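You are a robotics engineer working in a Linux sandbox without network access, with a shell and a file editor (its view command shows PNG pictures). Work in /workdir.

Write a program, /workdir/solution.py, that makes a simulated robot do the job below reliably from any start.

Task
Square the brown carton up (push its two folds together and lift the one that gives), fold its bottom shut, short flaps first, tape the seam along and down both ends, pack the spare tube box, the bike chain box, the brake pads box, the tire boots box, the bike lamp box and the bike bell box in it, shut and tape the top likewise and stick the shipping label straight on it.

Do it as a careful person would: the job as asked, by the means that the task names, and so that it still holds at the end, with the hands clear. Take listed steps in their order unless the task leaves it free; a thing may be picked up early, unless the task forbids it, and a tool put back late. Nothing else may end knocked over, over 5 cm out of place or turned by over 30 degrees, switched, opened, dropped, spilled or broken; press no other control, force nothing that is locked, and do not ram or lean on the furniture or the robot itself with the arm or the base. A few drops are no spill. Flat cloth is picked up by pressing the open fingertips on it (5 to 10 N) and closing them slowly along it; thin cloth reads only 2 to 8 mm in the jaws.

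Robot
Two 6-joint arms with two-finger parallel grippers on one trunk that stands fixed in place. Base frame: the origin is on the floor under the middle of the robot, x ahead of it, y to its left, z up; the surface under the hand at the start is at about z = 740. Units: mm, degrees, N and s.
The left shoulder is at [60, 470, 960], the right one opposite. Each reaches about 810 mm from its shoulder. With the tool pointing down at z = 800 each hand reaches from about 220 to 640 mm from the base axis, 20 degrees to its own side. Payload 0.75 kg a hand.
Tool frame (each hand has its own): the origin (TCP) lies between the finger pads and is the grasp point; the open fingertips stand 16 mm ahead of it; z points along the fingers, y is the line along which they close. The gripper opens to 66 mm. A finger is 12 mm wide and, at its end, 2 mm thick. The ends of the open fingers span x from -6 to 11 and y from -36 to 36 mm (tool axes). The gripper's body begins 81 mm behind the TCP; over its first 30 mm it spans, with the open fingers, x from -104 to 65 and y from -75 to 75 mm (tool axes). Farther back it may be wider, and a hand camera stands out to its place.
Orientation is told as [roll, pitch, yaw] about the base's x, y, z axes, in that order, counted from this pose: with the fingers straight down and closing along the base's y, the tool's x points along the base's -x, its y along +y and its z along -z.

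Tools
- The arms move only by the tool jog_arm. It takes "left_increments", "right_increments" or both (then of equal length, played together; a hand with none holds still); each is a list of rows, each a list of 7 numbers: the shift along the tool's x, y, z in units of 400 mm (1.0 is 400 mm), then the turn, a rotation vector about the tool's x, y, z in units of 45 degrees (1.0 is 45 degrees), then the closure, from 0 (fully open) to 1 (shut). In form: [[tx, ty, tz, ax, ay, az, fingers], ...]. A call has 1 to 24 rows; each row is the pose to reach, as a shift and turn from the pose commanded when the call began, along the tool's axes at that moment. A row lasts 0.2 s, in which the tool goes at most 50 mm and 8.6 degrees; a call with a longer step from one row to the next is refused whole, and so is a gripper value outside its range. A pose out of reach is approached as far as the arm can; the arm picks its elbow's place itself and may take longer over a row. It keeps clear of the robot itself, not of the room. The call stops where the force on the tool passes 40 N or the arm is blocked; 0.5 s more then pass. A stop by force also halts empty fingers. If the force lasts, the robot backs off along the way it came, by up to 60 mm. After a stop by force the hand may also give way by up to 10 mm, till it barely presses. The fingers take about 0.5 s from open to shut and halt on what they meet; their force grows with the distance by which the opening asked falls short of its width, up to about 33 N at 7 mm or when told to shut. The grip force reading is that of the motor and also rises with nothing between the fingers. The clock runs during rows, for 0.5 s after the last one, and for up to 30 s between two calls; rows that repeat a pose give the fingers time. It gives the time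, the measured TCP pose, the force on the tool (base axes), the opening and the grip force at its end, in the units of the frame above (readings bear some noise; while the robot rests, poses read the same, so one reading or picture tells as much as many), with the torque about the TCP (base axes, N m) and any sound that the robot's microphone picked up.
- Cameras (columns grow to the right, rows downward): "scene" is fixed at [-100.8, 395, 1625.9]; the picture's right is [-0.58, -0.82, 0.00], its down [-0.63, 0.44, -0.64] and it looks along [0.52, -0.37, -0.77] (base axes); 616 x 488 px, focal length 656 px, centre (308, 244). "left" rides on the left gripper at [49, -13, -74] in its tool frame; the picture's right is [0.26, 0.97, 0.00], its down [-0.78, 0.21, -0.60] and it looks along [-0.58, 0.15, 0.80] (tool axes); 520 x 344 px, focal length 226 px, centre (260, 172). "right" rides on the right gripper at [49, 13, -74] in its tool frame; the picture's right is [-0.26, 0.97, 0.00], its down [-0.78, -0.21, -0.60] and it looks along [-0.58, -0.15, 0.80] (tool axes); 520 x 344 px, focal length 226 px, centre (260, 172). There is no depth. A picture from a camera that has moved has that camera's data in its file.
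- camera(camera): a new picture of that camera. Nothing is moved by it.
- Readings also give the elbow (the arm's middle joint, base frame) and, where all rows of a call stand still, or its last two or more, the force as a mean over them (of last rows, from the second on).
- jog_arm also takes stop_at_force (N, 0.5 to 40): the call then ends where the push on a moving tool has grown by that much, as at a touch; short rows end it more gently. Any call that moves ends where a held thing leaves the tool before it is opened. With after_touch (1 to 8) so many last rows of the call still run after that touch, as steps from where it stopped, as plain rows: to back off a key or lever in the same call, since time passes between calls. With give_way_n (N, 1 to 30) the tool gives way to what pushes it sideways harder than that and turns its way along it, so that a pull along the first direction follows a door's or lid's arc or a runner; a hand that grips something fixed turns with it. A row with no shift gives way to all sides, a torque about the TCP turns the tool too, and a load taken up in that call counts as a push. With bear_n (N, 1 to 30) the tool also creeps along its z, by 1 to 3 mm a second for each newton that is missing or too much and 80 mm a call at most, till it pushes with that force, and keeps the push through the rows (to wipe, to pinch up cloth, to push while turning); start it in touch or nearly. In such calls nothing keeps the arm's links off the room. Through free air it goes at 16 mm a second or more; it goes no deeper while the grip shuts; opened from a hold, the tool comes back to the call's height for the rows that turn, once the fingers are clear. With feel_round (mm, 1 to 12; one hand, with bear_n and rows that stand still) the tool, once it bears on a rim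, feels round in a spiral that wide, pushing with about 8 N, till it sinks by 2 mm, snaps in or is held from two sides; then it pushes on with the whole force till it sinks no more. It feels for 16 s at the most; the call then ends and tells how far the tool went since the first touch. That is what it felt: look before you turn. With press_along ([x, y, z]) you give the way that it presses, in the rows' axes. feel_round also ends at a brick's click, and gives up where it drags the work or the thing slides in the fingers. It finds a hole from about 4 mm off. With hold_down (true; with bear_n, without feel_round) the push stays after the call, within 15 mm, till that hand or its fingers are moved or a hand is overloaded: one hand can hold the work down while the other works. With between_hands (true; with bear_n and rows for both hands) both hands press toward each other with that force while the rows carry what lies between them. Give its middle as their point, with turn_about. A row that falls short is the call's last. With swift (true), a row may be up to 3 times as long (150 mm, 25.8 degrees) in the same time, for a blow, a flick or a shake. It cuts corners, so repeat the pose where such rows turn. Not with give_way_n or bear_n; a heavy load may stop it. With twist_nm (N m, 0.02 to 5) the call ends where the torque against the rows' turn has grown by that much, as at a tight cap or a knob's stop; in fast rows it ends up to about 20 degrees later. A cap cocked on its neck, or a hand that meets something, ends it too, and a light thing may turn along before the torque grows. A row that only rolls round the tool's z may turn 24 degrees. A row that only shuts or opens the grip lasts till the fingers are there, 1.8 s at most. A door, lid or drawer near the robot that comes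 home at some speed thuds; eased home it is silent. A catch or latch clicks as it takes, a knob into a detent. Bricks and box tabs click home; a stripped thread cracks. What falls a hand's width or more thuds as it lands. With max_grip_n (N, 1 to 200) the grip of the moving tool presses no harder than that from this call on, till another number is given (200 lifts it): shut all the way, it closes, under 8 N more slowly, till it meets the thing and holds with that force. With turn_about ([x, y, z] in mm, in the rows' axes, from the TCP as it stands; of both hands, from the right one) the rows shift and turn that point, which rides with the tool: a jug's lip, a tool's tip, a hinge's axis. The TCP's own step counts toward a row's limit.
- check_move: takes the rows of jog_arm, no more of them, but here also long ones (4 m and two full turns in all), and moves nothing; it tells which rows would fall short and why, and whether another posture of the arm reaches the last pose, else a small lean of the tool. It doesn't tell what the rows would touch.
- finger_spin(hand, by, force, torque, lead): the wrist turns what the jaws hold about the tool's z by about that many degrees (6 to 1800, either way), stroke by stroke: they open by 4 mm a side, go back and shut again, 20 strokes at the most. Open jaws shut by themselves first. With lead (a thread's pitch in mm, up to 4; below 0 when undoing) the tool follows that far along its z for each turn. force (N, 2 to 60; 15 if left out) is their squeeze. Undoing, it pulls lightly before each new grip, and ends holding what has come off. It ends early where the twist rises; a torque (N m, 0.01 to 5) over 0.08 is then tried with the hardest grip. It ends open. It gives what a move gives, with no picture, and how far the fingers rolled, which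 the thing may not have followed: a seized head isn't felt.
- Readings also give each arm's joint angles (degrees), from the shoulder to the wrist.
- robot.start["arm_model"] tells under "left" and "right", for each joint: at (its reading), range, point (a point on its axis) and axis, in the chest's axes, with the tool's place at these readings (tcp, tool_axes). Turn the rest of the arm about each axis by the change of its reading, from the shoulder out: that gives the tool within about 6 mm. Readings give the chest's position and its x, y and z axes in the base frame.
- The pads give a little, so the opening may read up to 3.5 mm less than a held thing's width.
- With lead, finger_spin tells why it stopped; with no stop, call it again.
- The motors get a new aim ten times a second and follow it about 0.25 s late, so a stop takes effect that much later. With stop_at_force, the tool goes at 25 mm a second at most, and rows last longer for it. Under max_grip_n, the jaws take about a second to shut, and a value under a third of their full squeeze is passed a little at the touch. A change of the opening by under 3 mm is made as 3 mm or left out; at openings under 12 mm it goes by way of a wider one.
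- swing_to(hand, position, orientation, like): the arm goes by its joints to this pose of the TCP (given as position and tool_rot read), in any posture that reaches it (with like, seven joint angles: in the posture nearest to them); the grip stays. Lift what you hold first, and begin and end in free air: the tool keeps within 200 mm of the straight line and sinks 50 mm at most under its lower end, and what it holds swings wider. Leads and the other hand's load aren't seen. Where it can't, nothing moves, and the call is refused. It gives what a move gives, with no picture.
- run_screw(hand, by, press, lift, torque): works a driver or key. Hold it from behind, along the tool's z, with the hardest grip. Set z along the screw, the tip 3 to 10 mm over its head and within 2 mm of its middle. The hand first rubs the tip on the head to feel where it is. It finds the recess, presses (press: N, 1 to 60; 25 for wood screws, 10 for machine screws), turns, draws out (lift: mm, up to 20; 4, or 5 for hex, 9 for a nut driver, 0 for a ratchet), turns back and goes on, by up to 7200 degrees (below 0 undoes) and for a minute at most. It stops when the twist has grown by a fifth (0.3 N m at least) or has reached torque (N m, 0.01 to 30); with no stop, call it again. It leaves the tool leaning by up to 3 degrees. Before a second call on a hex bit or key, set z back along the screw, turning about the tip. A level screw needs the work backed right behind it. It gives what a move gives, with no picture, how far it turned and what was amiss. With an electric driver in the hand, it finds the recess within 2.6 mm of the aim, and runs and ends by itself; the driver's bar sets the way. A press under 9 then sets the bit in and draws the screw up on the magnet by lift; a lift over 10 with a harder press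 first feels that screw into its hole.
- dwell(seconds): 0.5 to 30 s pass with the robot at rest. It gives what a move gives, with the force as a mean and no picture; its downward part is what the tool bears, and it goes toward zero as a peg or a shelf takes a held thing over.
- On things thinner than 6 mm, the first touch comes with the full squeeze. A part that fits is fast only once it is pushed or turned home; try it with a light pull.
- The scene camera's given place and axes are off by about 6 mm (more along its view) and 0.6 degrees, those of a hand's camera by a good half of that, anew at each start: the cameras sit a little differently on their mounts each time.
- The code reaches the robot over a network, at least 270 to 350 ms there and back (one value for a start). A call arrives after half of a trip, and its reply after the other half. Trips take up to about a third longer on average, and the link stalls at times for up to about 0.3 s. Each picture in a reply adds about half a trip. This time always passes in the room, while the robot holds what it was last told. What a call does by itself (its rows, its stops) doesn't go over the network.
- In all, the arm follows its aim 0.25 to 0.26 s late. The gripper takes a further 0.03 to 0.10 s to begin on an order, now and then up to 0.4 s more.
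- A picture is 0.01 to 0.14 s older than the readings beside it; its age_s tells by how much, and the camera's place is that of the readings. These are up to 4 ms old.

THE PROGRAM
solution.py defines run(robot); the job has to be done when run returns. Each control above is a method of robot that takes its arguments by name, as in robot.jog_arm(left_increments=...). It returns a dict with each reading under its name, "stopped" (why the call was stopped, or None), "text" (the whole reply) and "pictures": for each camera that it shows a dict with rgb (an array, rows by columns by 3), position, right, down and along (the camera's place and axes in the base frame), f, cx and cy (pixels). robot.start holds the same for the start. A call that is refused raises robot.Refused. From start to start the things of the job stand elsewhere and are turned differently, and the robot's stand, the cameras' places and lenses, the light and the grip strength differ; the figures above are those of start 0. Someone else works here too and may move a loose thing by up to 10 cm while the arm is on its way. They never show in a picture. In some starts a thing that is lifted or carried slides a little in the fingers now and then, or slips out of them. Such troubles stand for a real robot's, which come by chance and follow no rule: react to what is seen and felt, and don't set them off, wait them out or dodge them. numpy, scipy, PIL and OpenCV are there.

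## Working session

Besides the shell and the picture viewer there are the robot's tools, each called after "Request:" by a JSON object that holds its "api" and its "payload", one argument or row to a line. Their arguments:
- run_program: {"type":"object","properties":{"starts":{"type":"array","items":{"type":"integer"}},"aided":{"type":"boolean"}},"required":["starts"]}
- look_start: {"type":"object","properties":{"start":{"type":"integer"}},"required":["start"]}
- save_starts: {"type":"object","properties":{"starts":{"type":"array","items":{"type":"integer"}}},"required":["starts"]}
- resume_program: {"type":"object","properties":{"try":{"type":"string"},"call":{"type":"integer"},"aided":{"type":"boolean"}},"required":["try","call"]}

Start 0 reads:
t: 0.0
left_position: [382.6, 319.1, 1069.2]
left_tool_rot: [0.4, 0.9, 0.0]
left_wrist_force: [0.6, 0.7, 0.3]
left_ft_torque: [-0.03, -0.04, -0.02]
left_finger_gap: 65.9
left_gripper_force: 0.2
left_joint angles: [25.0, 0.0, 0.0, 88.3, 0.1, 92.8, 24.9]
left_elbow: [113.9, 445.1, 1260.2]
right_position: [282.9, -54.0, 1028.6]
right_tool_rot: [-0.8, 0.5, 0.2]
right_wrist_force: [-0.2, 0.2, 0.6]
right_ft_torque: [-0.04, -0.03, -0.02]
right_finger_gap: 65.9
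right_gripper_force: 0.2
right_joint angles: [61.8, 23.8, 0.0, 62.8, 0.1, 94.4, 61.5]
right_elbow: [143.1, -314.9, 1210.0]
chest position: [0.0, 0.3, 960.2]
chest axes: [[1.0, 0.0, 0.0], [0.0, 1.0, 0.0], [0.0, 0.0, 1.0]]
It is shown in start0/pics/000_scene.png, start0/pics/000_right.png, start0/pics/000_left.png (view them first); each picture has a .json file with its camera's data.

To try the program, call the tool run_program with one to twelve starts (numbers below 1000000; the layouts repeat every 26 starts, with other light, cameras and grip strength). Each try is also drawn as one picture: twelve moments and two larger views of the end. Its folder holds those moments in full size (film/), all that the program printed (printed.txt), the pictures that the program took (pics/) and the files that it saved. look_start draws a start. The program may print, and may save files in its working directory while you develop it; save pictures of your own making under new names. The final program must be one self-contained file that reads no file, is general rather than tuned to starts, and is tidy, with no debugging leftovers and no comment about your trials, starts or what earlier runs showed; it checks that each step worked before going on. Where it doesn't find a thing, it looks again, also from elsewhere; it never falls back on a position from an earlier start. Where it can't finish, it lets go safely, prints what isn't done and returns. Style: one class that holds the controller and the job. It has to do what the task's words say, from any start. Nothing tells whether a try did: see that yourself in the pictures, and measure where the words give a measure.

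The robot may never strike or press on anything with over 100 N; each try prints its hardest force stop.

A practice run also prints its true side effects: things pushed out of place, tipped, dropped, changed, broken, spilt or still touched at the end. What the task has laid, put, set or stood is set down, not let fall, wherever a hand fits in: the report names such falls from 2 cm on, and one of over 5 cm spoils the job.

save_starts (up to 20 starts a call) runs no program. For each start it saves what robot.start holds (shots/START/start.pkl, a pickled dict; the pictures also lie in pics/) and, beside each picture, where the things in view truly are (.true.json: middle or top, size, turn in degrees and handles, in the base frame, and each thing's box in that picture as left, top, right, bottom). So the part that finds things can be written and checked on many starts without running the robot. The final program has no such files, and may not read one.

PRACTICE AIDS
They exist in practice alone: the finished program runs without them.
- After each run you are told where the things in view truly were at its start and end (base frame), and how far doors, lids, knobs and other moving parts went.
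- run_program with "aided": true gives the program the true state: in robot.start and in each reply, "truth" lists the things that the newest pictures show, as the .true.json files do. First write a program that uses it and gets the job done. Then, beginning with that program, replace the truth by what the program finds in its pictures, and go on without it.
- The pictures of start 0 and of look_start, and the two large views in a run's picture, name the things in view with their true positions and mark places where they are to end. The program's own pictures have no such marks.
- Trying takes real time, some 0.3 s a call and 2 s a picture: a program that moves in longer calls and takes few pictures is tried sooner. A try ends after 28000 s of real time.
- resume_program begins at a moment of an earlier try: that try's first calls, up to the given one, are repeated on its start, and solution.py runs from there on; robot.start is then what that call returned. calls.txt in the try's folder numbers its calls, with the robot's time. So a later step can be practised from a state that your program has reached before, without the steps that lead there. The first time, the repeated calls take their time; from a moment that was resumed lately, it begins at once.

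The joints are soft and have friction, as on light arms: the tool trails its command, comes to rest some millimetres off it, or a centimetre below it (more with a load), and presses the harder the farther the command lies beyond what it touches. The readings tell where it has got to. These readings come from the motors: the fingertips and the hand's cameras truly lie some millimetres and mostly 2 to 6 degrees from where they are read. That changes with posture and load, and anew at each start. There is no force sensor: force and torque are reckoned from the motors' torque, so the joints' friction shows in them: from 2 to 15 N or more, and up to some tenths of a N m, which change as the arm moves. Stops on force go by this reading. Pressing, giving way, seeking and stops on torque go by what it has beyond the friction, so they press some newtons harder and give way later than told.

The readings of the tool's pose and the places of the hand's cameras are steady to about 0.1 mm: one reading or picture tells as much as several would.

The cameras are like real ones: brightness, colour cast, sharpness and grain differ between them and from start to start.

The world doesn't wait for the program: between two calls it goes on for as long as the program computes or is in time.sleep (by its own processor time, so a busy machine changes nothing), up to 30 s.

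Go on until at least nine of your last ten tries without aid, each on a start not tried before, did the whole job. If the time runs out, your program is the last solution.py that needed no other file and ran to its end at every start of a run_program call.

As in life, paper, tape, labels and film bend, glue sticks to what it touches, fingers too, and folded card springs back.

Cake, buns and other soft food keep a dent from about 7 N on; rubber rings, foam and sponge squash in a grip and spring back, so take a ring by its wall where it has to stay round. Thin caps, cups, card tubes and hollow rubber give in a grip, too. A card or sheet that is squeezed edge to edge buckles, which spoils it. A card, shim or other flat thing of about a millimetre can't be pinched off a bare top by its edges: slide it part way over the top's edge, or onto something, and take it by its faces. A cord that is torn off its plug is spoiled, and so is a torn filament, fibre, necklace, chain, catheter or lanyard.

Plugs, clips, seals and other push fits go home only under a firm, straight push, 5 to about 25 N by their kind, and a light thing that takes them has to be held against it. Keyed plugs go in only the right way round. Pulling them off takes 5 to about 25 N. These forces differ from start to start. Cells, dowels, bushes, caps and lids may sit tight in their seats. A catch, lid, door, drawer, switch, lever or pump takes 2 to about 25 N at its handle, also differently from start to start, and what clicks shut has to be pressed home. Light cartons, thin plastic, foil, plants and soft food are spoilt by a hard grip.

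```bash
cd /workdir; ls -laR . | head -50; cat start0/pics/*.json; nproc; free -g; python3 -c "import cv2, scipy, numpy; print(cv2.__version__, scipy.__version__, numpy.__version__)"; pip list 2>/dev/null
```

```text
.:
total 16
drwxr-xr-x  4 agent agent 4096 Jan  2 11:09 .
drwxr-xr-x 22 root  root  4096 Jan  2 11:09 ..
drwxr-xr-x  2 agent agent 4096 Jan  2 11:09 pics
drwxr-xr-x  3 agent agent 4096 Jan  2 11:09 start0

./pics:
total 8
drwxr-xr-x 2 agent agent 4096 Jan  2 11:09 .
drwxr-xr-x 4 agent agent 4096 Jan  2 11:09 ..

./start0:
total 12
drwxr-xr-x 3 agent agent 4096 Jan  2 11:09 .
drwxr-xr-x 4 agent agent 4096 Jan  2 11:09 ..
drwxr-xr-x 2 agent agent 4096 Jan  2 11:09 pics

./start0/pics:
total 1040
drwxr-xr-x 2 agent agent   4096 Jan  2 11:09 .
drwxr-xr-x 3 agent agent   4096 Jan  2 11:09 ..
-rw-r--r-- 1 agent agent    195 Jan  1  1970 000_left.json
-rw-r--r-- 1 agent agent 245656 Jan  1  1970 000_left.png
-rw-r--r-- 1 agent agent    197 Jan  1  1970 000_right.json
-rw-r--r-- 1 agent agent 284312 Jan  1  1970 000_right.png
-rw-r--r-- 1 agent agent    196 Jan  1  1970 000_scene.json
-rw-r--r-- 1 agent agent 507994 Jan  1  1970 000_scene.png
{"position": [335.6, 306.3, 1144.0], "right": [-0.2564, 0.9665, 0.0109], "down": [0.786, 0.2019, 0.5843], "along": [0.5625, 0.1584, -0.8115], "f": 225.7, "cx": 260.0, "cy": 172.0, "age_s": 0.093}{"position": [235.5, -40.1, 1102.0], "right": [0.2514, 0.9677, -0.0153], "down": [0.782, -0.1938, 0.5923], "along": [0.5703, -0.1609, -0.8055], "f": 225.7, "cx": 260.0, "cy": 172.0, "age_s": 0.091}{"position": [-100.8, 395.0, 1625.9], "right": [-0.576, -0.8175, 0.0], "down": [-0.6282, 0.4426, -0.6398], "along": [0.523, -0.3685, -0.7685], "f": 656.1, "cx": 308.0, "cy": 244.0, "age_s": 0.107}2
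               total        used        free      shared  buff/cache   available
Mem:               3           0           3           0           0           3
Swap:              0           0           0
4.12.0 1.16.1 2.3.5
```

View /workdir/start0/pics/000_scene.png

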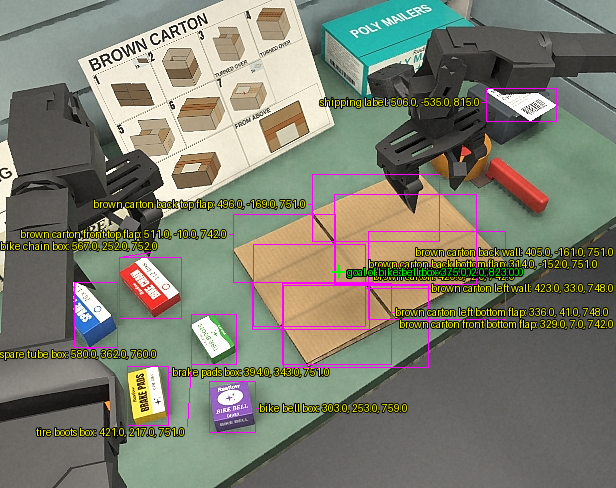

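View /workdir/start0/pics/000_right.png

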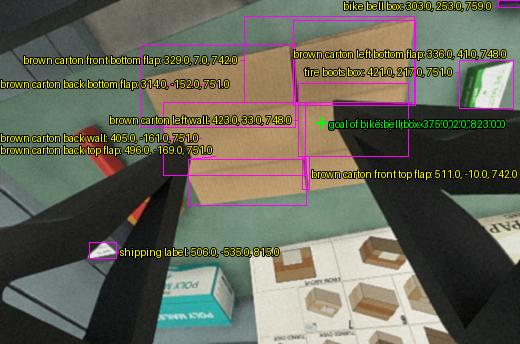

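View /workdir/start0/pics/000_left.png

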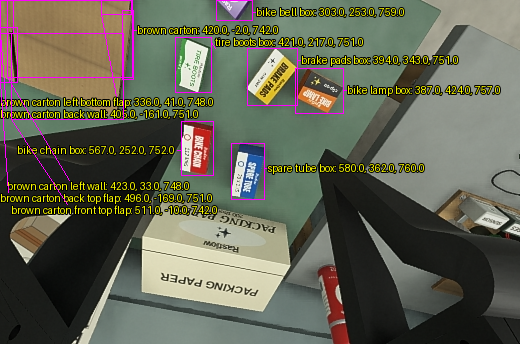

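Request:
{"api": "save_starts", "payload": {
  "starts": [0,1,2,3,4,5,6,7,8,9,10,11,12,13,14,15,16,17,18,19]
}}

```text
shots/0: start.pkl, pics/000_scene.true.json, pics/000_right.true.json, pics/000_left.true.json
shots/1: start.pkl, pics/000_scene.true.json, pics/000_right.true.json, pics/000_left.true.json
shots/2: start.pkl, pics/000_scene.true.json, pics/000_right.true.json, pics/000_left.true.json
shots/3: start.pkl, pics/000_scene.true.json, pics/000_right.true.json, pics/000_left.true.json
shots/4: start.pkl, pics/000_scene.true.json, pics/000_right.true.json, pics/000_left.true.json
shots/5: start.pkl, pics/000_scene.true.json, pics/000_right.true.json, pics/000_left.true.json
shots/6: start.pkl, pics/000_scene.true.json, pics/000_right.true.json, pics/000_left.true.json
shots/7: start.pkl, pics/000_scene.true.json, pics/000_right.true.json, pics/000_left.true.json
shots/8: start.pkl, pics/000_scene.true.json, pics/000_right.true.json, pics/000_left.true.json
shots/9: start.pkl, pics/000_scene.true.json, pics/000_right.true.json, pics/000_left.true.json
shots/10: start.pkl, pics/000_scene.true.json, pics/000_right.true.json, pics/000_left.true.json
shots/11: start.pkl, pics/000_scene.true.json, pics/000_right.true.json, pics/000_left.true.json
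shots/12: start.pkl, pics/000_scene.true.json, pics/000_right.true.json, pics/000_left.true.json
shots/13: start.pkl, pics/000_scene.true.json, pics/000_right.true.json, pics/000_left.true.json
shots/14: start.pkl, pics/000_scene.true.json, pics/000_right.true.json, pics/000_left.true.json
shots/15: start.pkl, pics/000_scene.true.json, pics/000_right.true.json, pics/000_left.true.json
shots/16: start.pkl, pics/000_scene.true.json, pics/000_right.true.json, pics/000_left.true.json
shots/17: start.pkl, pics/000_scene.true.json, pics/000_right.true.json, pics/000_left.true.json
shots/18: start.pkl, pics/000_scene.true.json, pics/000_right.true.json, pics/000_left.true.json
shots/19: start.pkl, pics/000_scene.true.json, pics/000_right.true.json, pics/000_left.true.json
```

Request:
{"api": "save_starts", "payload": {
  "starts": [20,21,22,23,24,25,26,27,28,29,30,31,32,33,34,35,36,37,38,39]
}}

```text
shots/20: start.pkl, pics/000_scene.true.json, pics/000_right.true.json, pics/000_left.true.json
shots/21: start.pkl, pics/000_scene.true.json, pics/000_right.true.json, pics/000_left.true.json
shots/22: start.pkl, pics/000_scene.true.json, pics/000_right.true.json, pics/000_left.true.json
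shots/23: start.pkl, pics/000_scene.true.json, pics/000_right.true.json, pics/000_left.true.json
shots/24: start.pkl, pics/000_scene.true.json, pics/000_right.true.json, pics/000_left.true.json
shots/25: start.pkl, pics/000_scene.true.json, pics/000_right.true.json, pics/000_left.true.json
shots/26: start.pkl, pics/000_scene.true.json, pics/000_right.true.json, pics/000_left.true.json
shots/27: start.pkl, pics/000_scene.true.json, pics/000_right.true.json, pics/000_left.true.json
shots/28: start.pkl, pics/000_scene.true.json, pics/000_right.true.json, pics/000_left.true.json
shots/29: start.pkl, pics/000_scene.true.json, pics/000_right.true.json, pics/000_left.true.json
shots/30: start.pkl, pics/000_scene.true.json, pics/000_right.true.json, pics/000_left.true.json
shots/31: start.pkl, pics/000_scene.true.json, pics/000_right.true.json, pics/000_left.true.json
shots/32: start.pkl, pics/000_scene.true.json, pics/000_right.true.json, pics/000_left.true.json
shots/33: start.pkl, pics/000_scene.true.json, pics/000_right.true.json, pics/000_left.true.json
shots/34: start.pkl, pics/000_scene.true.json, pics/000_right.true.json, pics/000_left.true.json
shots/35: start.pkl, pics/000_scene.true.json, pics/000_right.true.json, pics/000_left.true.json
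shots/36: start.pkl, pics/000_scene.true.json, pics/000_right.true.json, pics/000_left.true.json
shots/37: start.pkl, pics/000_scene.true.json, pics/000_right.true.json, pics/000_left.true.json
shots/38: start.pkl, pics/000_scene.true.json, pics/000_right.true.json, pics/000_left.true.json
shots/39: start.pkl, pics/000_scene.true.json, pics/000_right.true.json, pics/000_left.true.json
```

```bash
cd /workdir; ls -la shots/0 shots/0/pics; cat shots/0/pics/000_scene.true.json; python3 -c "
import pickle
d=pickle.load(open('shots/0/start.pkl','rb'))
for k,v in d.items():
    if k!='pictures': print(k, ':', v)
    else:
        for c,p in v.items(): print(c,{a:(b if a!='rgb' else b.shape) for a,b in p.items()})
"
```

```text
shots/0:
total 1948
drwxr-xr-x  3 agent agent    4096 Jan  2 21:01 .
drwxr-xr-x 42 agent agent    4096 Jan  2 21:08 ..
drwxr-xr-x  2 agent agent    4096 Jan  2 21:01 pics
-rw-r--r--  1 agent agent 1979736 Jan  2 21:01 start.pkl

shots/0/pics:
total 1036
drwxr-xr-x 2 agent agent   4096 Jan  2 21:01 .
drwxr-xr-x 3 agent agent   4096 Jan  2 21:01 ..
-rw-r--r-- 1 agent agent    195 Jan  1  1970 000_left.json
-rw-r--r-- 1 agent agent 234783 Jan  1  1970 000_left.png
-rw-r--r-- 1 agent agent   3092 Jan  1  1970 000_left.true.json
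-rw-r--r-- 1 agent agent    197 Jan  1  1970 000_right.json
-rw-r--r-- 1 agent agent 280526 Jan  1  1970 000_right.png
-rw-r--r-- 1 agent agent   3054 Jan  1  1970 000_right.true.json
-rw-r--r-- 1 agent agent    196 Jan  1  1970 000_scene.json
-rw-r--r-- 1 agent agent 505267 Jan  1  1970 000_scene.png
-rw-r--r-- 1 agent agent   3178 Jan  1  1970 000_scene.true.json
{"time_s": 0.0, "things": [{"name": "brown carton", "centre": [420.0, -2.0, 742.0], "size": [230.0, 101.0, 4.0], "yaw": -95.0, "tilt": 0, "foot_top_z": [740.0, 743.0], "box": [252, 282, 369, 329]}, {"name": "spare tube box", "centre": [580.0, 362.0, 760.0], "size": [105.0, 50.0, 40.0], "yaw": 8.0, "tilt": 0, "foot_top_z": [740.0, 780.0], "box": [74, 282, 117, 347]}, {"name": "brown carton inside", "top": [375.0, 2.0, 823.0], "size": [218.0, 148.0], "yaw": -95.0}, {"name": "bike chain box", "centre": [567.0, 252.0, 752.0], "size": [100.0, 52.0, 24.0], "yaw": 6.0, "tilt": 0, "foot_top_z": [740.0, 764.0], "box": [119, 257, 181, 318]}, {"name": "brake pads box", "centre": [394.0, 343.0, 751.0], "size": [75.0, 45.0, 22.0], "yaw": -19.0, "tilt": 0, "foot_top_z": [740.0, 762.0], "box": [127, 366, 168, 425]}, {"name": "tire boots box", "centre": [421.0, 217.0, 751.0], "size": [70.0, 40.0, 22.0], "yaw": -2.0, "tilt": 0, "foot_top_z": [740.0, 762.0], "box": [191, 314, 236, 364]}, {"name": "bike lamp box", "centre": [387.0, 424.0, 757.0], "size": [60.0, 45.0, 35.0], "yaw": -95.0, "tilt": 0, "foot_top_z": [740.0, 775.0]}, {"name": "bike bell box", "centre": [303.0, 253.0, 759.0], "size": [55.0, 52.0, 38.0], "yaw": -113.0, "tilt": 0, "foot_top_z": [740.0, 778.0], "box": [209, 381, 255, 432]}, {"name": "shipping label", "centre": [506.0, -535.0, 815.0], "size": [76.0, 114.0, 0.0], "yaw": -88.0, "tilt": 0, "foot_top_z": [814.0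, 816.0], "box": [486, 88, 556, 121]}, {"name": "brown carton back bottom flap", "centre": [314.0, -152.0, 751.0], "handles": [[278.0, -187.0, 751.0]], "moves": "turns", "axis": [-0.09, -1.0, 0.0], "pivot": [354.0, -156.0, 751.0], "now": 0.0, "shut_open": [90.0, 0.0], "box": [368, 231, 505, 319]}, {"name": "brown carton front bottom flap", "centre": [329.0, 7.0, 742.0], "handles": [[300.0, 47.0, 742.0]], "moves": "turns", "axis": [0.09, 1.0, 0.0], "pivot": [369.0, 3.0, 742.0], "now": 0.0, "shut_open": [90.0, 0.0], "box": [283, 285, 428, 367]}, {"name": "brown carton left bottom flap", "centre": [336.0, 41.0, 748.0], "handles": [[301.0, 19.0, 749.0]], "moves": "turns", "axis": [-0.09, -1.0, 0.03], "pivot": [376.0, 38.0, 748.0], "now": 0.0, "shut_open": [90.0, 0.0], "box": [282, 283, 391, 364]}, {"name": "brown carton back wall", "centre": [405.0, -161.0, 751.0], "moves": "turns", "axis": [-1.0, 0.09, 0.0], "pivot": [394.0, -275.0, 749.0], "now": 178.0, "shut_open": [90.0, 0.0], "box": [334, 194, 476, 284]}, {"name": "brown carton left wall", "centre": [423.0, 33.0, 748.0], "moves": "turns", "axis": [-1.0, 0.09, 0.0], "pivot": [416.0, -46.0, 749.0], "now": 2.0, "shut_open": [90.0, 0.0], "box": [253, 244, 365, 326]}, {"name": "brown carton back top flap", "centre": [496.0, -169.0, 751.0], "handles": [[528.0, -172.0, 751.0]], "moves": "turns", "axis": [0.09, 1.0, 0.0], "pivot": [455.0, -166.0, 751.0], "now": 0.0, "shut_open": [90.0, 0.0], "box": [312, 174, 439, 241]}, {"name": "brown carton front top flap", "centre": [511.0, -10.0, 742.0], "handles": [[543.0, -13.0, 742.0]], "moves": "turns", "axis": [-0.09, -1.0, 0.0], "pivot": [470.0, -6.0, 742.0], "now": 0.0, "shut_open": [90.0, 0.0], "box": [233, 214, 335, 282]}]}stopped : None
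text : t: 0.0
left_position: [382.6, 319.1, 1069.2]
left_tool_rot: [0.4, 0.9, 0.0]
left_wrist_force: [0.6, 0.7, 0.3]
left_ft_torque: [-0.03, -0.04, -0.02]
left_finger_gap: 65.9
left_gripper_force: 0.2
left_joint angles: [25.0, 0.0, 0.0, 88.3, 0.1, 92.8, 24.9]
left_elbow: [113.9, 445.1, 1260.2]
right_position: [282.9, -54.0, 1028.6]
right_tool_rot: [-0.8, 0.5, 0.2]
right_wrist_force: [-0.2, 0.2, 0.6]
right_ft_torque: [-0.04, -0.03, -0.02]
right_finger_gap: 65.9
right_gripper_force: 0.2
right_joint angles: [61.8, 23.8, 0.0, 62.8, 0.1, 94.4, 61.5]
right_elbow: [143.1, -314.9, 1210.0]
chest position: [0.0, 0.3, 960.2]
chest axes: [[1.0, 0.0, 0.0], [0.0, 1.0, 0.0], [0.0, 0.0, 1.0]]
t : 0.0
left_position : [382.6, 319.1, 1069.2]
left_tool_rot : [0.4, 0.9, 0.0]
left_wrist_force : [0.6, 0.7, 0.3]
left_ft_torque : [-0.03, -0.04, -0.02]
left_finger_gap : 65.9
left_gripper_force : 0.2
left_joint angles : [25.0, 0.0, 0.0, 88.3, 0.1, 92.8, 24.9]
left_elbow : [113.9, 445.1, 1260.2]
right_position : [282.9, -54.0, 1028.6]
right_tool_rot : [-0.8, 0.5, 0.2]
right_wrist_force : [-0.2, 0.2, 0.6]
right_ft_torque : [-0.04, -0.03, -0.02]
right_finger_gap : 65.9
right_gripper_force : 0.2
right_joint angles : [61.8, 23.8, 0.0, 62.8, 0.1, 94.4, 61.5]
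right_elbow : [143.1, -314.9, 1210.0]
chest position : [0.0, 0.3, 960.2]
chest axes : [[1.0, 0.0, 0.0], [0.0, 1.0, 0.0], [0.0, 0.0, 1.0]]
scene {'position': array([-100.8,  395. , 1625.9]), 'right': array([-0.576 , -0.8175,  0.    ]), 'down': array([-0.6282,  0.4426, -0.6398]), 'along': array([ 0.523 , -0.3685, -0.7685]), 'f': 656.1, 'cx': 308.0, 'cy': 244.0, 'age_s': 0.107, 'rgb': (488, 616, 3)}
right {'position': array([ 235.5,  -40.1, 1102. ]), 'right': array([ 0.2514,  0.9677, -0.0153]), 'down': array([ 0.782 , -0.1938,  0.5923]), 'along': array([ 0.5703, -0.1609, -0.8055]), 'f': 225.7, 'cx': 260.0, 'cy': 172.0, 'age_s': 0.091, 'rgb': (344, 520, 3)}
left {'position': array([ 335.6,  306.3, 1144. ]), 'right': array([-0.2564,  0.9665,  0.0109]), 'down': array([0.786 , 0.2019, 0.5843]), 'along': array([ 0.5625,  0.1584, -0.8115]), 'f': 225.7, 'cx': 260.0, 'cy': 172.0, 'age_s': 0.093, 'rgb': (344, 520, 3)}
arm_model : {'left': {'at': [25.02, 0.03, 0.0, 88.26, 0.08, 92.76, 24.94], 'range': [[-175.0, 175.0], [-104.0, 70.0], [0.0, 0.0], [2.0, 178.0], [-175.0, 175.0], [-105.0, 126.0], [-175.0, 175.0]], 'point': [[60.0, 470.0, -48.0], [60.0, 470.0, 0.0], [60.0, 470.0, 0.0], [114.1, 444.8, 300.0], [295.3, 360.2, 306.0], [385.8, 317.9, 308.9], [384.0, 318.6, 204.2]], 'axis': [[0.0, 0.0, -1.0], [0.4229, 0.9062, 0.0], [0.0, 0.0, 0.0], [0.4229, 0.9062, 0.0], [-0.9058, 0.4227, -0.0299], [0.4229, 0.9062, -0.0014], [0.0171, -0.0064, 0.9998]], 'slides': [False, False, False, False, False, False, False], 'tcp': [382.5, 319.2, 109.2], 'tool_axes': [[-0.9999, 0.0006, 0.0163], [0.0007, 1.0, 0.0064], [-0.0163, 0.0064, -0.9998]]}, 'right': {'at': [61.78, 23.83, 0.0, 62.75, 0.07, 94.35, 61.54], 'range': [[-175.0, 175.0], [-104.0, 70.0], [0.0, 0.0], [2.0, 178.0], [-175.0, 175.0], [-105.0, 126.0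], [-175.0, 175.0]], 'point': [[60.0, -470.0, -48.1], [60.0, -470.0, 0.0], [60.0, -470.0, 0.0], [143.1, -315.2, 250.4], [237.5, -139.3, 262.3], [284.7, -51.3, 268.3], [283.8, -52.8, 163.5]], 'axis': [[0.0, 0.0, 1.0], [-0.8811, 0.4729, 0.0], [0.0, 0.0, 0.0], [-0.8811, 0.4729, 0.0], [0.472, 0.8796, 0.0597], [-0.8812, 0.4728, 0.0013], [-0.0088, -0.0137, -0.9999]], 'slides': [False, False, False, False, False, False, False], 'tcp': [283.0, -54.1, 68.5], 'tool_axes': [[-1.0, -0.0034, 0.0081], [-0.0035, 0.9999, -0.0137], [-0.008, -0.0137, -0.9999]]}}
```

```bash
cd /workdir; mkdir -p v; cat > up.py <<'E'
import sys, cv2
p=sys.argv[1]; s=float(sys.argv[2]); im=cv2.imread(p)
if len(sys.argv)>4:
    x0,y0,x1,y1=map(int,sys.argv[4].split(',')); im=im[y0:y1,x0:x1]
cv2.imwrite(sys.argv[3],cv2.resize(im,None,fx=s,fy=s,interpolation=cv2.INTER_CUBIC))
E
python3 up.py shots/0/pics/000_scene.png 2.5 v/a.png; python3 up.py shots/0/pics/000_scene.png 5 v/b.png 70,0,350,220
python3 - <<'E'
import cv2,numpy as np
for k in range(0,3):
    ims=[cv2.imread(f'shots/{i}/pics/000_scene.png') for i in range(k*9,k*9+9)]
    cv2.imwrite(f'v/m{k}.png',np.vstack([np.hstack(ims[r*3:r*3+3]) for r in range(3)]))
E
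```

```text
(no output)
```

View /workdir/v/a.png

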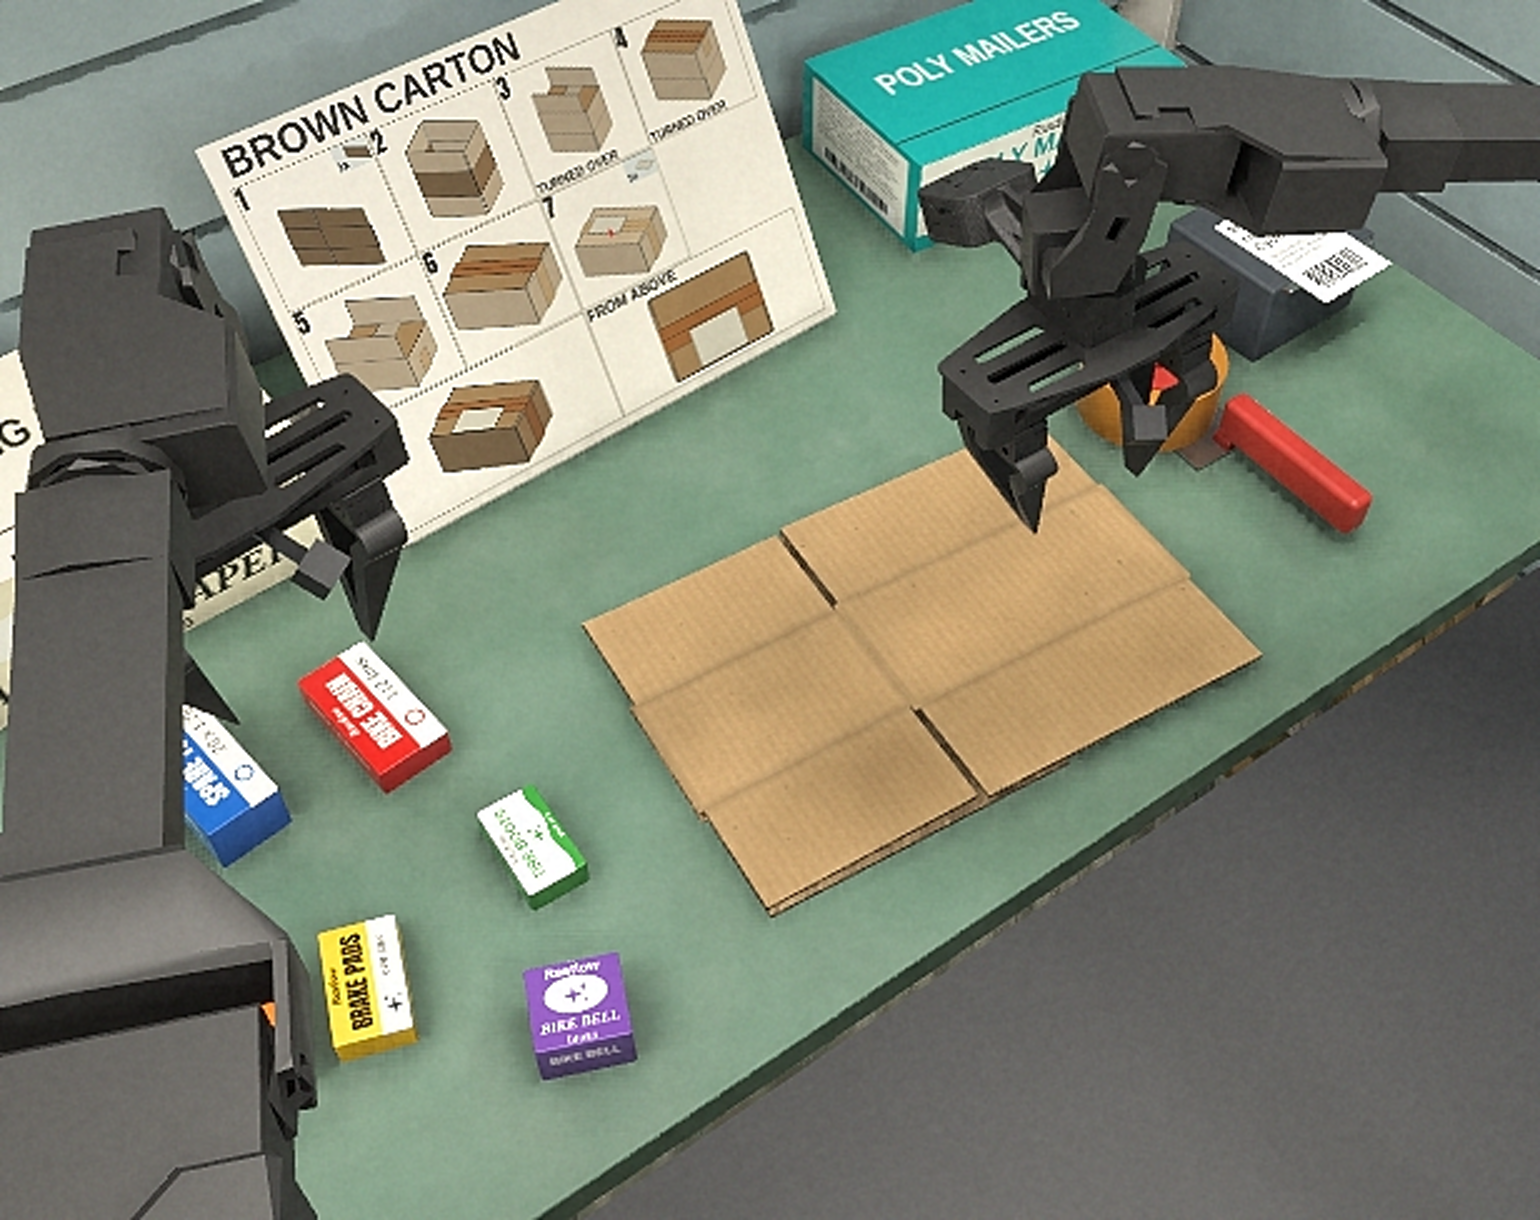

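View /workdir/v/b.png

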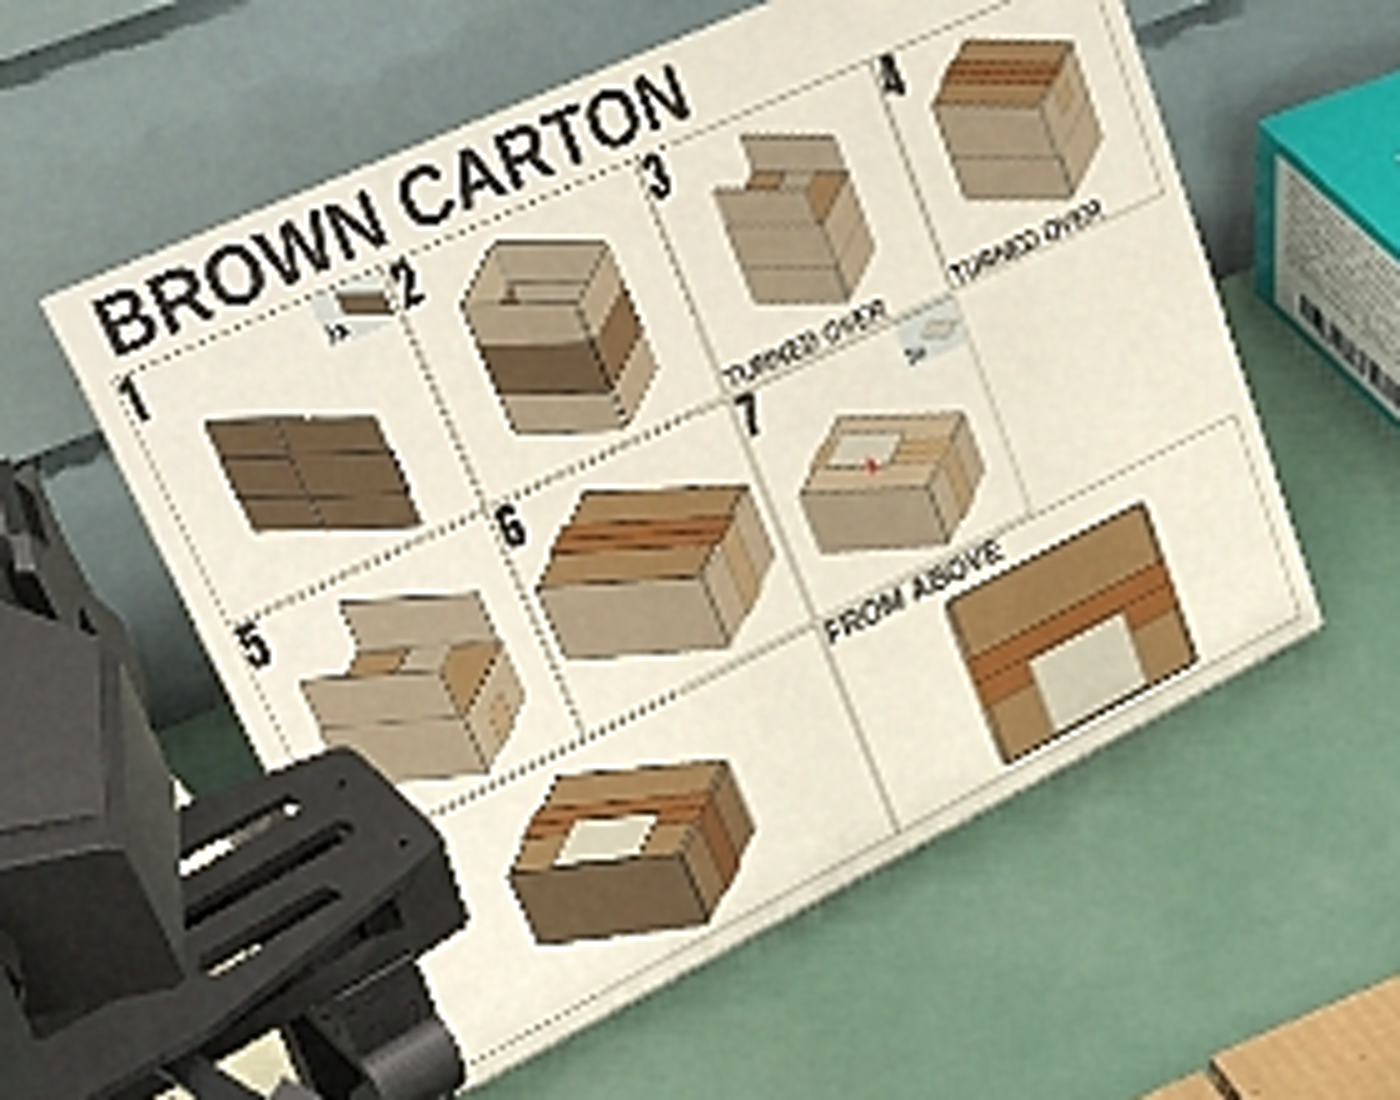

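View /workdir/v/m0.png

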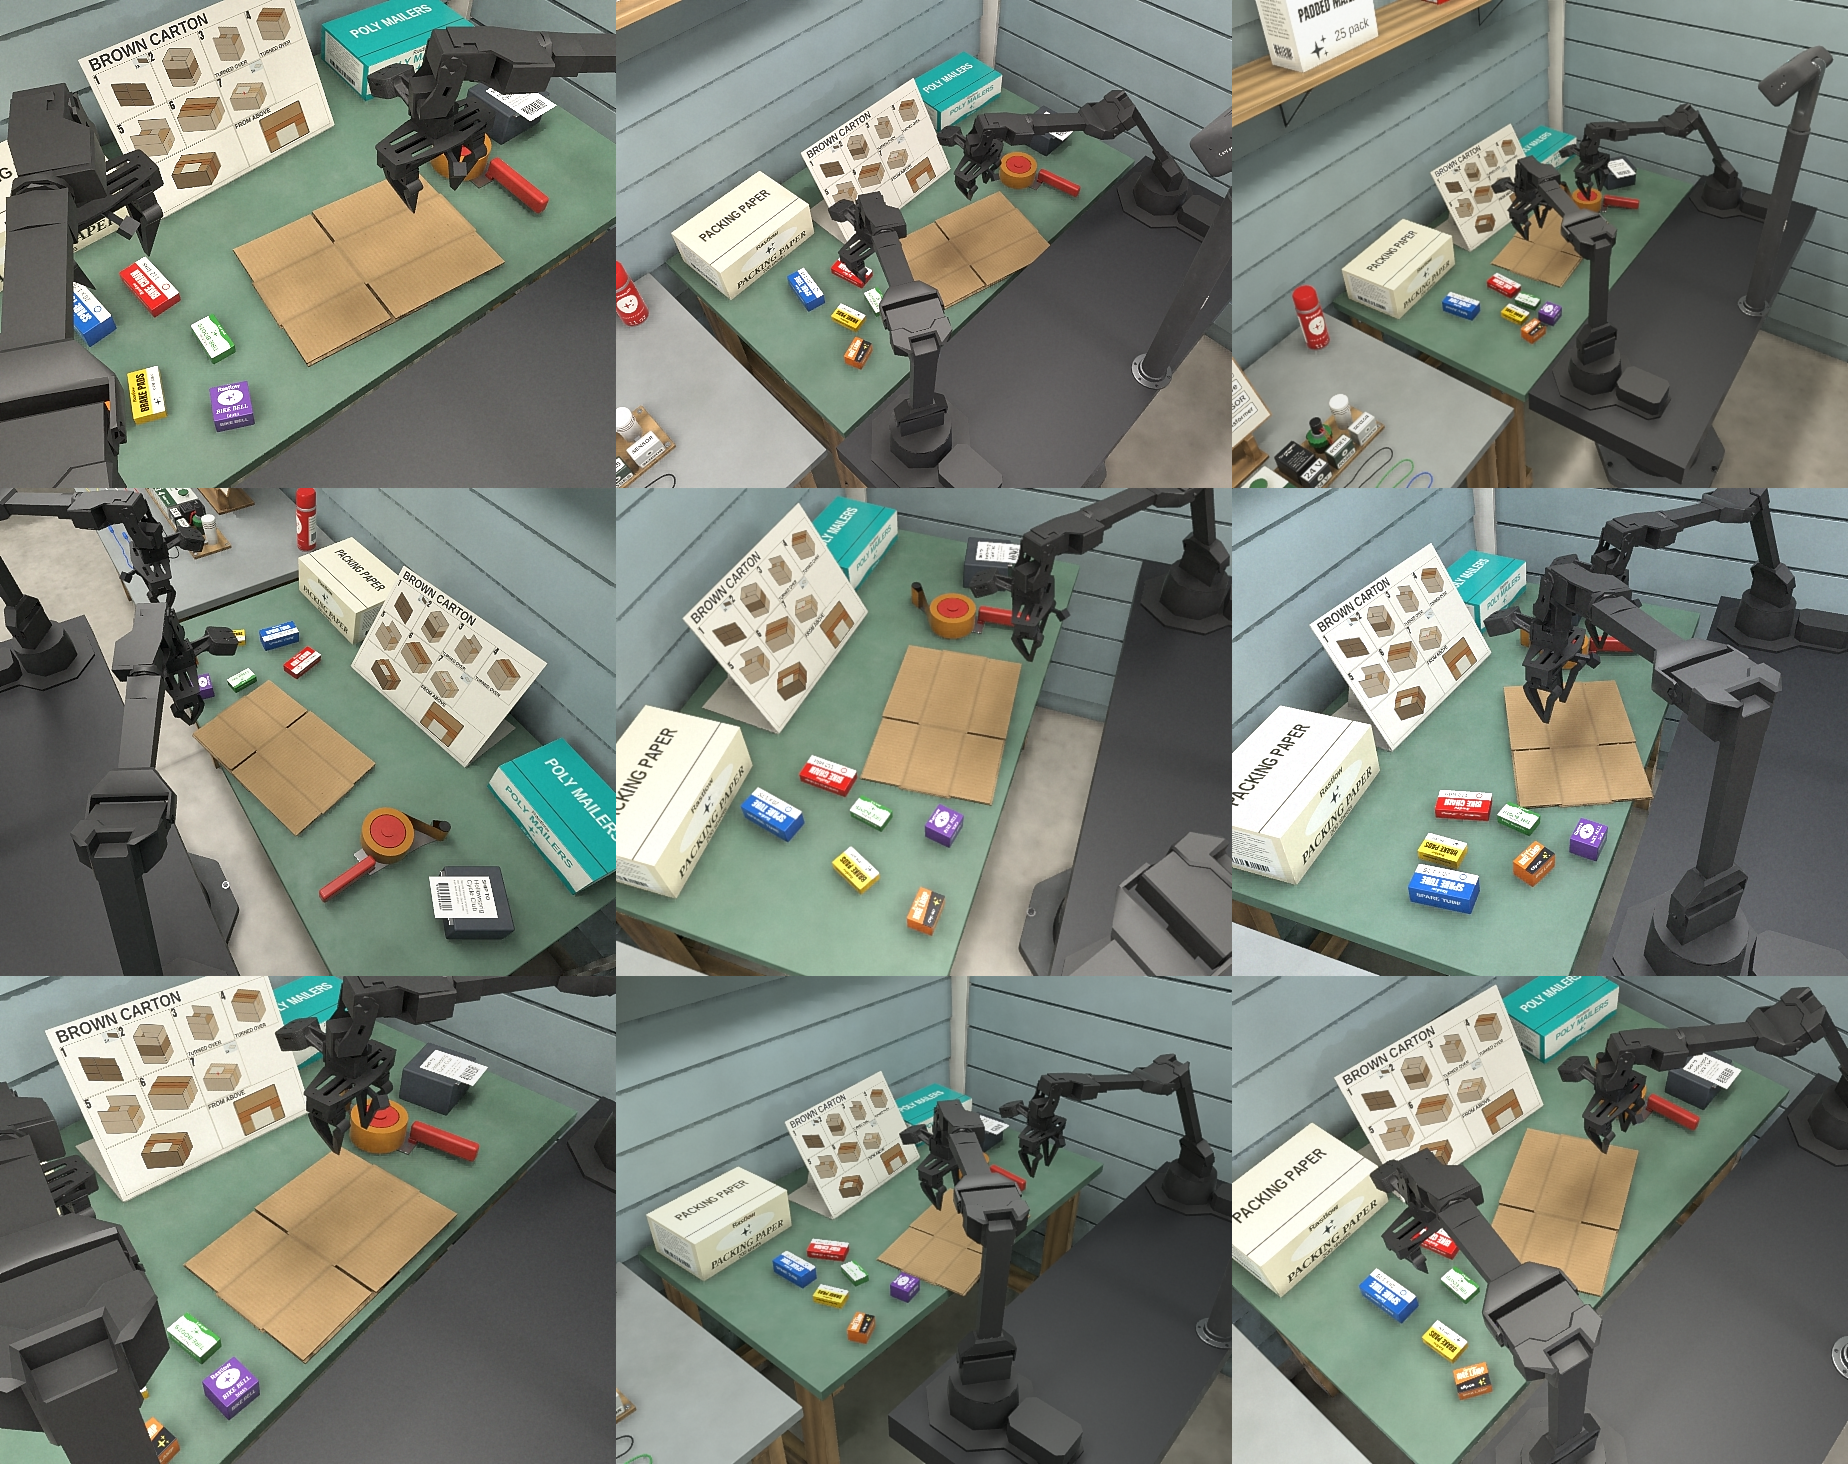

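```bash
cd /workdir; python3 - <<'E'
import pickle,json,numpy as np
for i in range(40):
    d=pickle.load(open(f'shots/{i}/start.pkl','rb'))
    T={}
    for c in ['scene','left','right']:
        for t in json.load(open(f'shots/{i}/pics/000_{c}.true.json'))['things']: T[t['name']]=t
    def f(n):
        t=T.get(n)
        if not t: return '-'
        c=t.get('centre',t.get('top'))
        return '(%d,%d,%d|%d)'%(*c,t.get('yaw',0))
    p=d['pictures']['scene']
    print(i,'chest',d['chest position'],'cam',p['position'].round(),round(p['f']),'carton',f('brown carton'),T['brown carton']['size'] if 'brown carton' in T else '', 'label',f('shipping label'), round(d['pictures']['left']['f']))
    if i<26: print('    ',*[f(n) for n in ['spare tube box','bike chain box','brake pads box','tire boots box','bike lamp box','bike bell box']], [n for n in T if 'carton' not in n and 'box' not in n and 'label' not in n])
E
```

```text
0 chest [0.0, 0.3, 960.2] cam [-101.  395. 1626.] 656 carton (420,-2,742|-95) [230.0, 101.0, 4.0] label (506,-535,815|-88) 226
     (580,362,760|8) (567,252,752|6) (394,343,751|-19) (421,217,751|-2) (387,424,757|-95) (303,253,759|-113) []
1 chest [-0.1, 0.2, 959.9] cam [-343.  879. 2175.] 670 carton (387,29,742|-106) [230.0, 101.0, 4.0] label (459,-549,815|-89) 226
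     (579,356,760|-11) (540,231,752|12) (439,336,751|14) (422,253,751|-18) (343,391,757|-71) - []
2 chest [0.0, 0.1, 959.9] cam [-430. 1523. 2163.] 670 carton (499,24,742|-86) [230.0, 101.0, 4.0] label (473,-516,815|-128) 226
     (568,375,760|6) (515,221,752|-5) (411,313,751|-2) (411,242,751|4) (323,349,757|-101) (319,261,759|-88) []
3 chest [-0.1, -0.0, 960.0] cam [ 228. -607. 1713.] 472 carton (452,58,742|-75) [230.0, 101.0, 4.0] label (599,-524,815|-119) 226
     (645,327,760|-7) (656,207,752|18) (525,395,751|-23) (481,231,751|8) (384,389,757|-96) (376,255,759|-101) []
4 chest [-0.0, -0.2, 960.0] cam [ 240.  824. 1782.] 648 carton (486,43,742|-85) [230.0, 101.0, 4.0] label (520,-547,815|-79) 226
     (721,306,760|-12) (664,187,752|-4) (533,357,751|-25) (552,239,751|-11) (391,391,757|-92) (413,225,759|-100) []
5 chest [-0.0, 0.1, 959.9] cam [  80. 1045. 1671.] 670 carton (355,50,742|-63) [230.0, 101.0, 4.0] label (551,-533,815|-85) 226
     (463,436,760|7) (518,245,752|15) (506,358,751|1) (409,239,751|-10) (344,334,757|-110) (272,249,759|-94) []
6 chest [0.0, -0.0, 960.0] cam [ -78.  499. 1535.] 640 carton (372,33,742|-90) [230.0, 101.0, 4.0] label (447,-522,815|-81) 226
     (570,347,760|0) (529,238,752|-19) (403,336,751|-15) (382,225,751|2) (295,374,757|-87) (281,246,759|-94) []
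7 chest [0.1, 0.0, 959.8] cam [-390. 1167. 1860.] 670 carton (476,81,742|-81) [230.0, 101.0, 4.0] label (732,-474,815|-87) 226
     (702,389,760|3) (704,273,752|30) (566,392,751|22) (584,293,751|-14) (431,423,757|-66) (446,257,759|-80) []
8 chest [0.1, 0.1, 959.8] cam [ -98.  700. 1917.] 670 carton (392,97,742|-65) [230.0, 101.0, 4.0] label (377,-475,815|-85) 226
     (538,418,760|4) (565,260,752|13) (389,413,751|4) (453,308,751|-2) (294,437,757|-124) (319,303,759|-91) []
9 chest [0.1, 0.2, 959.9] cam [  -8.  741. 1892.] 660 carton (443,-13,742|-123) [230.0, 101.0, 4.0] label (566,-507,815|-101) 226
     (522,356,760|6) (562,236,752|34) (403,330,751|2) (411,250,751|-9) (298,396,757|-66) (303,236,759|-125) []
10 chest [0.2, -0.1, 959.8] cam [  99.  729. 1395.] 585 carton (363,75,742|-83) [230.0, 101.0, 4.0] label (549,-493,815|-67) 226
     (675,351,760|12) (582,258,752|-8) (448,385,751|32) (471,273,751|-11) (348,388,757|-105) (363,246,759|-101) []
11 chest [0.1, 0.1, 959.9] cam [ 214.  145. 1880.] 493 carton (417,49,742|-70) [230.0, 101.0, 4.0] label (515,-530,815|-79) 226
     (465,436,760|-13) (546,258,752|16) (527,350,751|-10) (399,292,751|30) (286,362,757|-62) (309,246,759|-78) []
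12 chest [-0.1, 0.1, 960.1] cam [ -44.  533. 1923.] 670 carton (502,56,742|-95) [230.0, 101.0, 4.0] label (519,-506,815|-93) 226
     (708,326,760|4) (640,209,752|-29) (541,352,751|-1) (488,274,751|-6) (426,358,757|-82) (397,231,759|-109) []
13 chest [0.0, -0.0, 959.8] cam [ 170.  -79. 1835.] 497 carton -  label (428,-542,815|-89) 226
     (532,344,760|10) (541,245,752|-6) (416,334,751|9) (430,253,751|-6) (307,333,757|-85) (318,226,759|-106) []
14 chest [0.1, 0.1, 960.1] cam [  68.  811. 1835.] 670 carton (412,41,742|-68) [230.0, 101.0, 4.0] label (430,-526,815|-104) 226
     (554,367,760|-8) (561,244,752|-22) (409,353,751|21) (446,264,751|17) (287,373,757|-82) (282,246,759|-84) []
15 chest [0.2, 0.1, 960.1] cam [ 240.  502. 1699.] 511 carton (371,68,742|-76) [230.0, 101.0, 4.0] label (388,-531,815|-103) 226
     (549,388,760|-27) (563,269,752|-4) (399,332,751|28) (424,248,751|-8) (307,321,757|-94) (310,237,759|-97) []
16 chest [-0.1, -0.1, 960.0] cam [ -36. -432. 1737.] 524 carton (357,57,742|-76) [230.0, 101.0, 4.0] label (404,-506,815|-99) 226
     (447,435,760|13) (517,240,752|18) (432,327,751|-9) (406,254,751|-13) (322,363,757|-119) (300,248,759|-88) []
17 chest [-0.2, 0.0, 960.1] cam [-310.  752. 2237.] 670 carton (485,26,742|-87) [230.0, 101.0, 4.0] label (653,-534,815|-81) 226
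     (695,350,760|-32) (614,211,752|-20) (510,363,751|-2) (505,245,751|-6) (417,353,757|-118) (417,229,759|-98) []
18 chest [0.0, -0.0, 960.0] cam [-236.  417. 1484.] 545 carton (464,85,742|-88) [230.0, 101.0, 4.0] label (472,-487,815|-123) 226
     (621,405,760|-41) (609,297,752|-18) (483,448,751|13) (449,306,751|-17) (365,378,757|-98) (352,299,759|-84) []
19 chest [0.2, 0.1, 960.1] cam [ 472.  735. 1453.] 541 carton (398,34,742|-62) [230.0, 101.0, 4.0] label (505,-514,815|-111) 226
     (632,365,760|-17) (591,226,752|-22) (488,392,751|-11) (444,268,751|13) (349,360,757|-111) (358,245,759|-98) []
20 chest [0.0, -0.1, 960.1] cam [ 118.  629. 1972.] 670 carton (366,55,742|-57) [230.0, 101.0, 4.0] label (474,-511,815|-90) 226
     (554,352,760|15) (570,258,752|-13) (433,344,751|-22) (436,269,751|3) (328,332,757|-96) (293,225,759|-97) []
21 chest [0.1, -0.2, 960.0] cam [  80.  382. 1675.] 558 carton (405,35,742|-90) [230.0, 101.0, 4.0] label (490,-500,815|-90) 226
     (535,345,760|-4) (525,240,752|3) (410,350,751|5) (405,245,751|-6) (305,345,757|-86) (305,240,759|-95) []
22 chest [0.1, 0.1, 960.0] cam [ -46.  371. 1618.] 576 carton (405,35,742|-90) [230.0, 101.0, 4.0] label (490,-500,815|-90) 226
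     (535,345,760|-4) (525,240,752|3) (410,350,751|5) (405,245,751|-6) (305,345,757|-86) (305,240,759|-95) []
23 chest [0.1, 0.0, 960.0] cam [  49.  406. 1646.] 580 carton (405,35,742|-90) [230.0, 101.0, 4.0] label (490,-500,815|-90) 226
     (535,345,760|-4) (525,240,752|3) (410,350,751|5) (405,245,751|-6) (305,345,757|-86) (305,240,759|-95) []
24 chest [-0.0, -0.1, 960.2] cam [  54.  391. 1654.] 602 carton (405,35,742|-90) [230.0, 101.0, 4.0] label (490,-500,815|-90) 226
     (535,345,760|-4) (525,240,752|3) (410,350,751|5) (405,245,751|-6) (305,345,757|-86) (305,240,759|-95) []
25 chest [0.1, 0.2, 960.0] cam [  11.  431. 1609.] 628 carton (405,35,742|-90) [230.0, 101.0, 4.0] label (490,-500,815|-90) 226
     (535,345,760|-4) (525,240,752|3) (410,350,751|5) (405,245,751|-6) (305,345,757|-86) (305,240,759|-95) []
26 chest [-0.0, -0.0, 959.9] cam [ -92.  595. 1968.] 670 carton (420,-2,742|-95) [230.0, 101.0, 4.0] label (506,-536,815|-88) 226
27 chest [0.2, 0.1, 960.1] cam [  68.  435. 1700.] 572 carton (387,29,742|-106) [230.0, 101.0, 4.0] label (459,-549,815|-89) 226
28 chest [0.1, -0.0, 959.8] cam [-181.  927. 2151.] 670 carton (499,24,742|-86) [230.0, 101.0, 4.0] label (474,-516,815|-128) 226
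29 chest [-0.1, -0.1, 960.0] cam [ -35.  422. 1594.] 639 carton (452,58,742|-75) [230.0, 101.0, 4.0] label (599,-524,815|-119) 226
30 chest [0.0, -0.0, 959.9] cam [ 181. -646. 1668.] 452 carton (486,43,742|-85) [230.0, 101.0, 4.0] label (520,-547,815|-79) 226
31 chest [0.0, -0.0, 960.0] cam [ 149. 1115. 1587.] 670 carton (355,50,742|-63) [230.0, 101.0, 4.0] label (551,-533,815|-85) 226
32 chest [-0.2, -0.0, 959.9] cam [ 150.  676. 1965.] 635 carton -  label (447,-522,815|-81) 226
33 chest [0.1, 0.1, 959.9] cam [  94.  986. 1735.] 670 carton (476,81,742|-81) [230.0, 101.0, 4.0] label (732,-473,815|-87) 226
34 chest [0.0, 0.2, 959.9] cam [ 218. 1103. 1600.] 670 carton (392,97,742|-65) [230.0, 101.0, 4.0] label (377,-475,815|-85) 226
35 chest [-0.1, 0.1, 960.0] cam [ -77.  812. 2330.] 670 carton -  label (566,-507,815|-101) 226
36 chest [0.0, 0.1, 960.1] cam [ 211.  476. 1707.] 479 carton (363,75,742|-83) [230.0, 101.0, 4.0] label (549,-493,815|-67) 226
37 chest [-0.2, 0.0, 959.9] cam [  88. -601. 1690.] 552 carton (417,49,742|-70) [230.0, 101.0, 4.0] label (514,-530,815|-79) 226
38 chest [-0.1, 0.2, 959.8] cam [ 189. -630. 1619.] 457 carton -  label (519,-506,815|-93) 226
39 chest [-0.1, 0.1, 960.1] cam [ 136. -604. 1675.] 431 carton -  label (428,-542,815|-89) 226
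```

Request:
{"api": "look_start", "payload": {
  "start": 3
}}

```text
t: 0.0
left_position: [341.1, 240.9, 1072.5]
left_tool_rot: [0.6, 0.7, -0.2]
left_wrist_force: [-0.5, -0.8, -0.4]
left_ft_torque: [-0.02, 0.02, -0.01]
left_finger_gap: 66.1
left_gripper_force: 0.1
left_joint angles: [39.2, 1.3, 0.0, 86.1, 0.0, 93.6, 38.9]
left_elbow: [111.1, 428.0, 1259.1]
right_position: [285.9, -37.2, 1055.6]
right_tool_rot: [-0.9, 0.4, 0.2]
right_wrist_force: [-0.2, 0.6, 1.0]
right_ft_torque: [-0.02, 0.01, 0.01]
right_finger_gap: 66.1
right_gripper_force: 0.0
right_joint angles: [62.4, 29.2, 0.0, 48.8, 0.0, 103.0, 62.2]
right_elbow: [152.0, -294.0, 1193.0]
chest position: [-0.1, -0.0, 960.0]
chest axes: [[1.0, 0.0, 0.0], [0.0, 1.0, 0.0], [0.0, 0.0, 1.0]]
pictures: runs/003_start3/pics/000_scene.png, runs/003_start3/pics/000_right.png, runs/003_start3/pics/000_left.png
```

```bash
cd /workdir; python3 up.py runs/003_start3/pics/000_scene.png 2.5 v/a.png; python3 up.py shots/3/pics/000_scene.png 6 v/b.png 300,280,540,480; ls runs/003_start3
```

```text
pics
```

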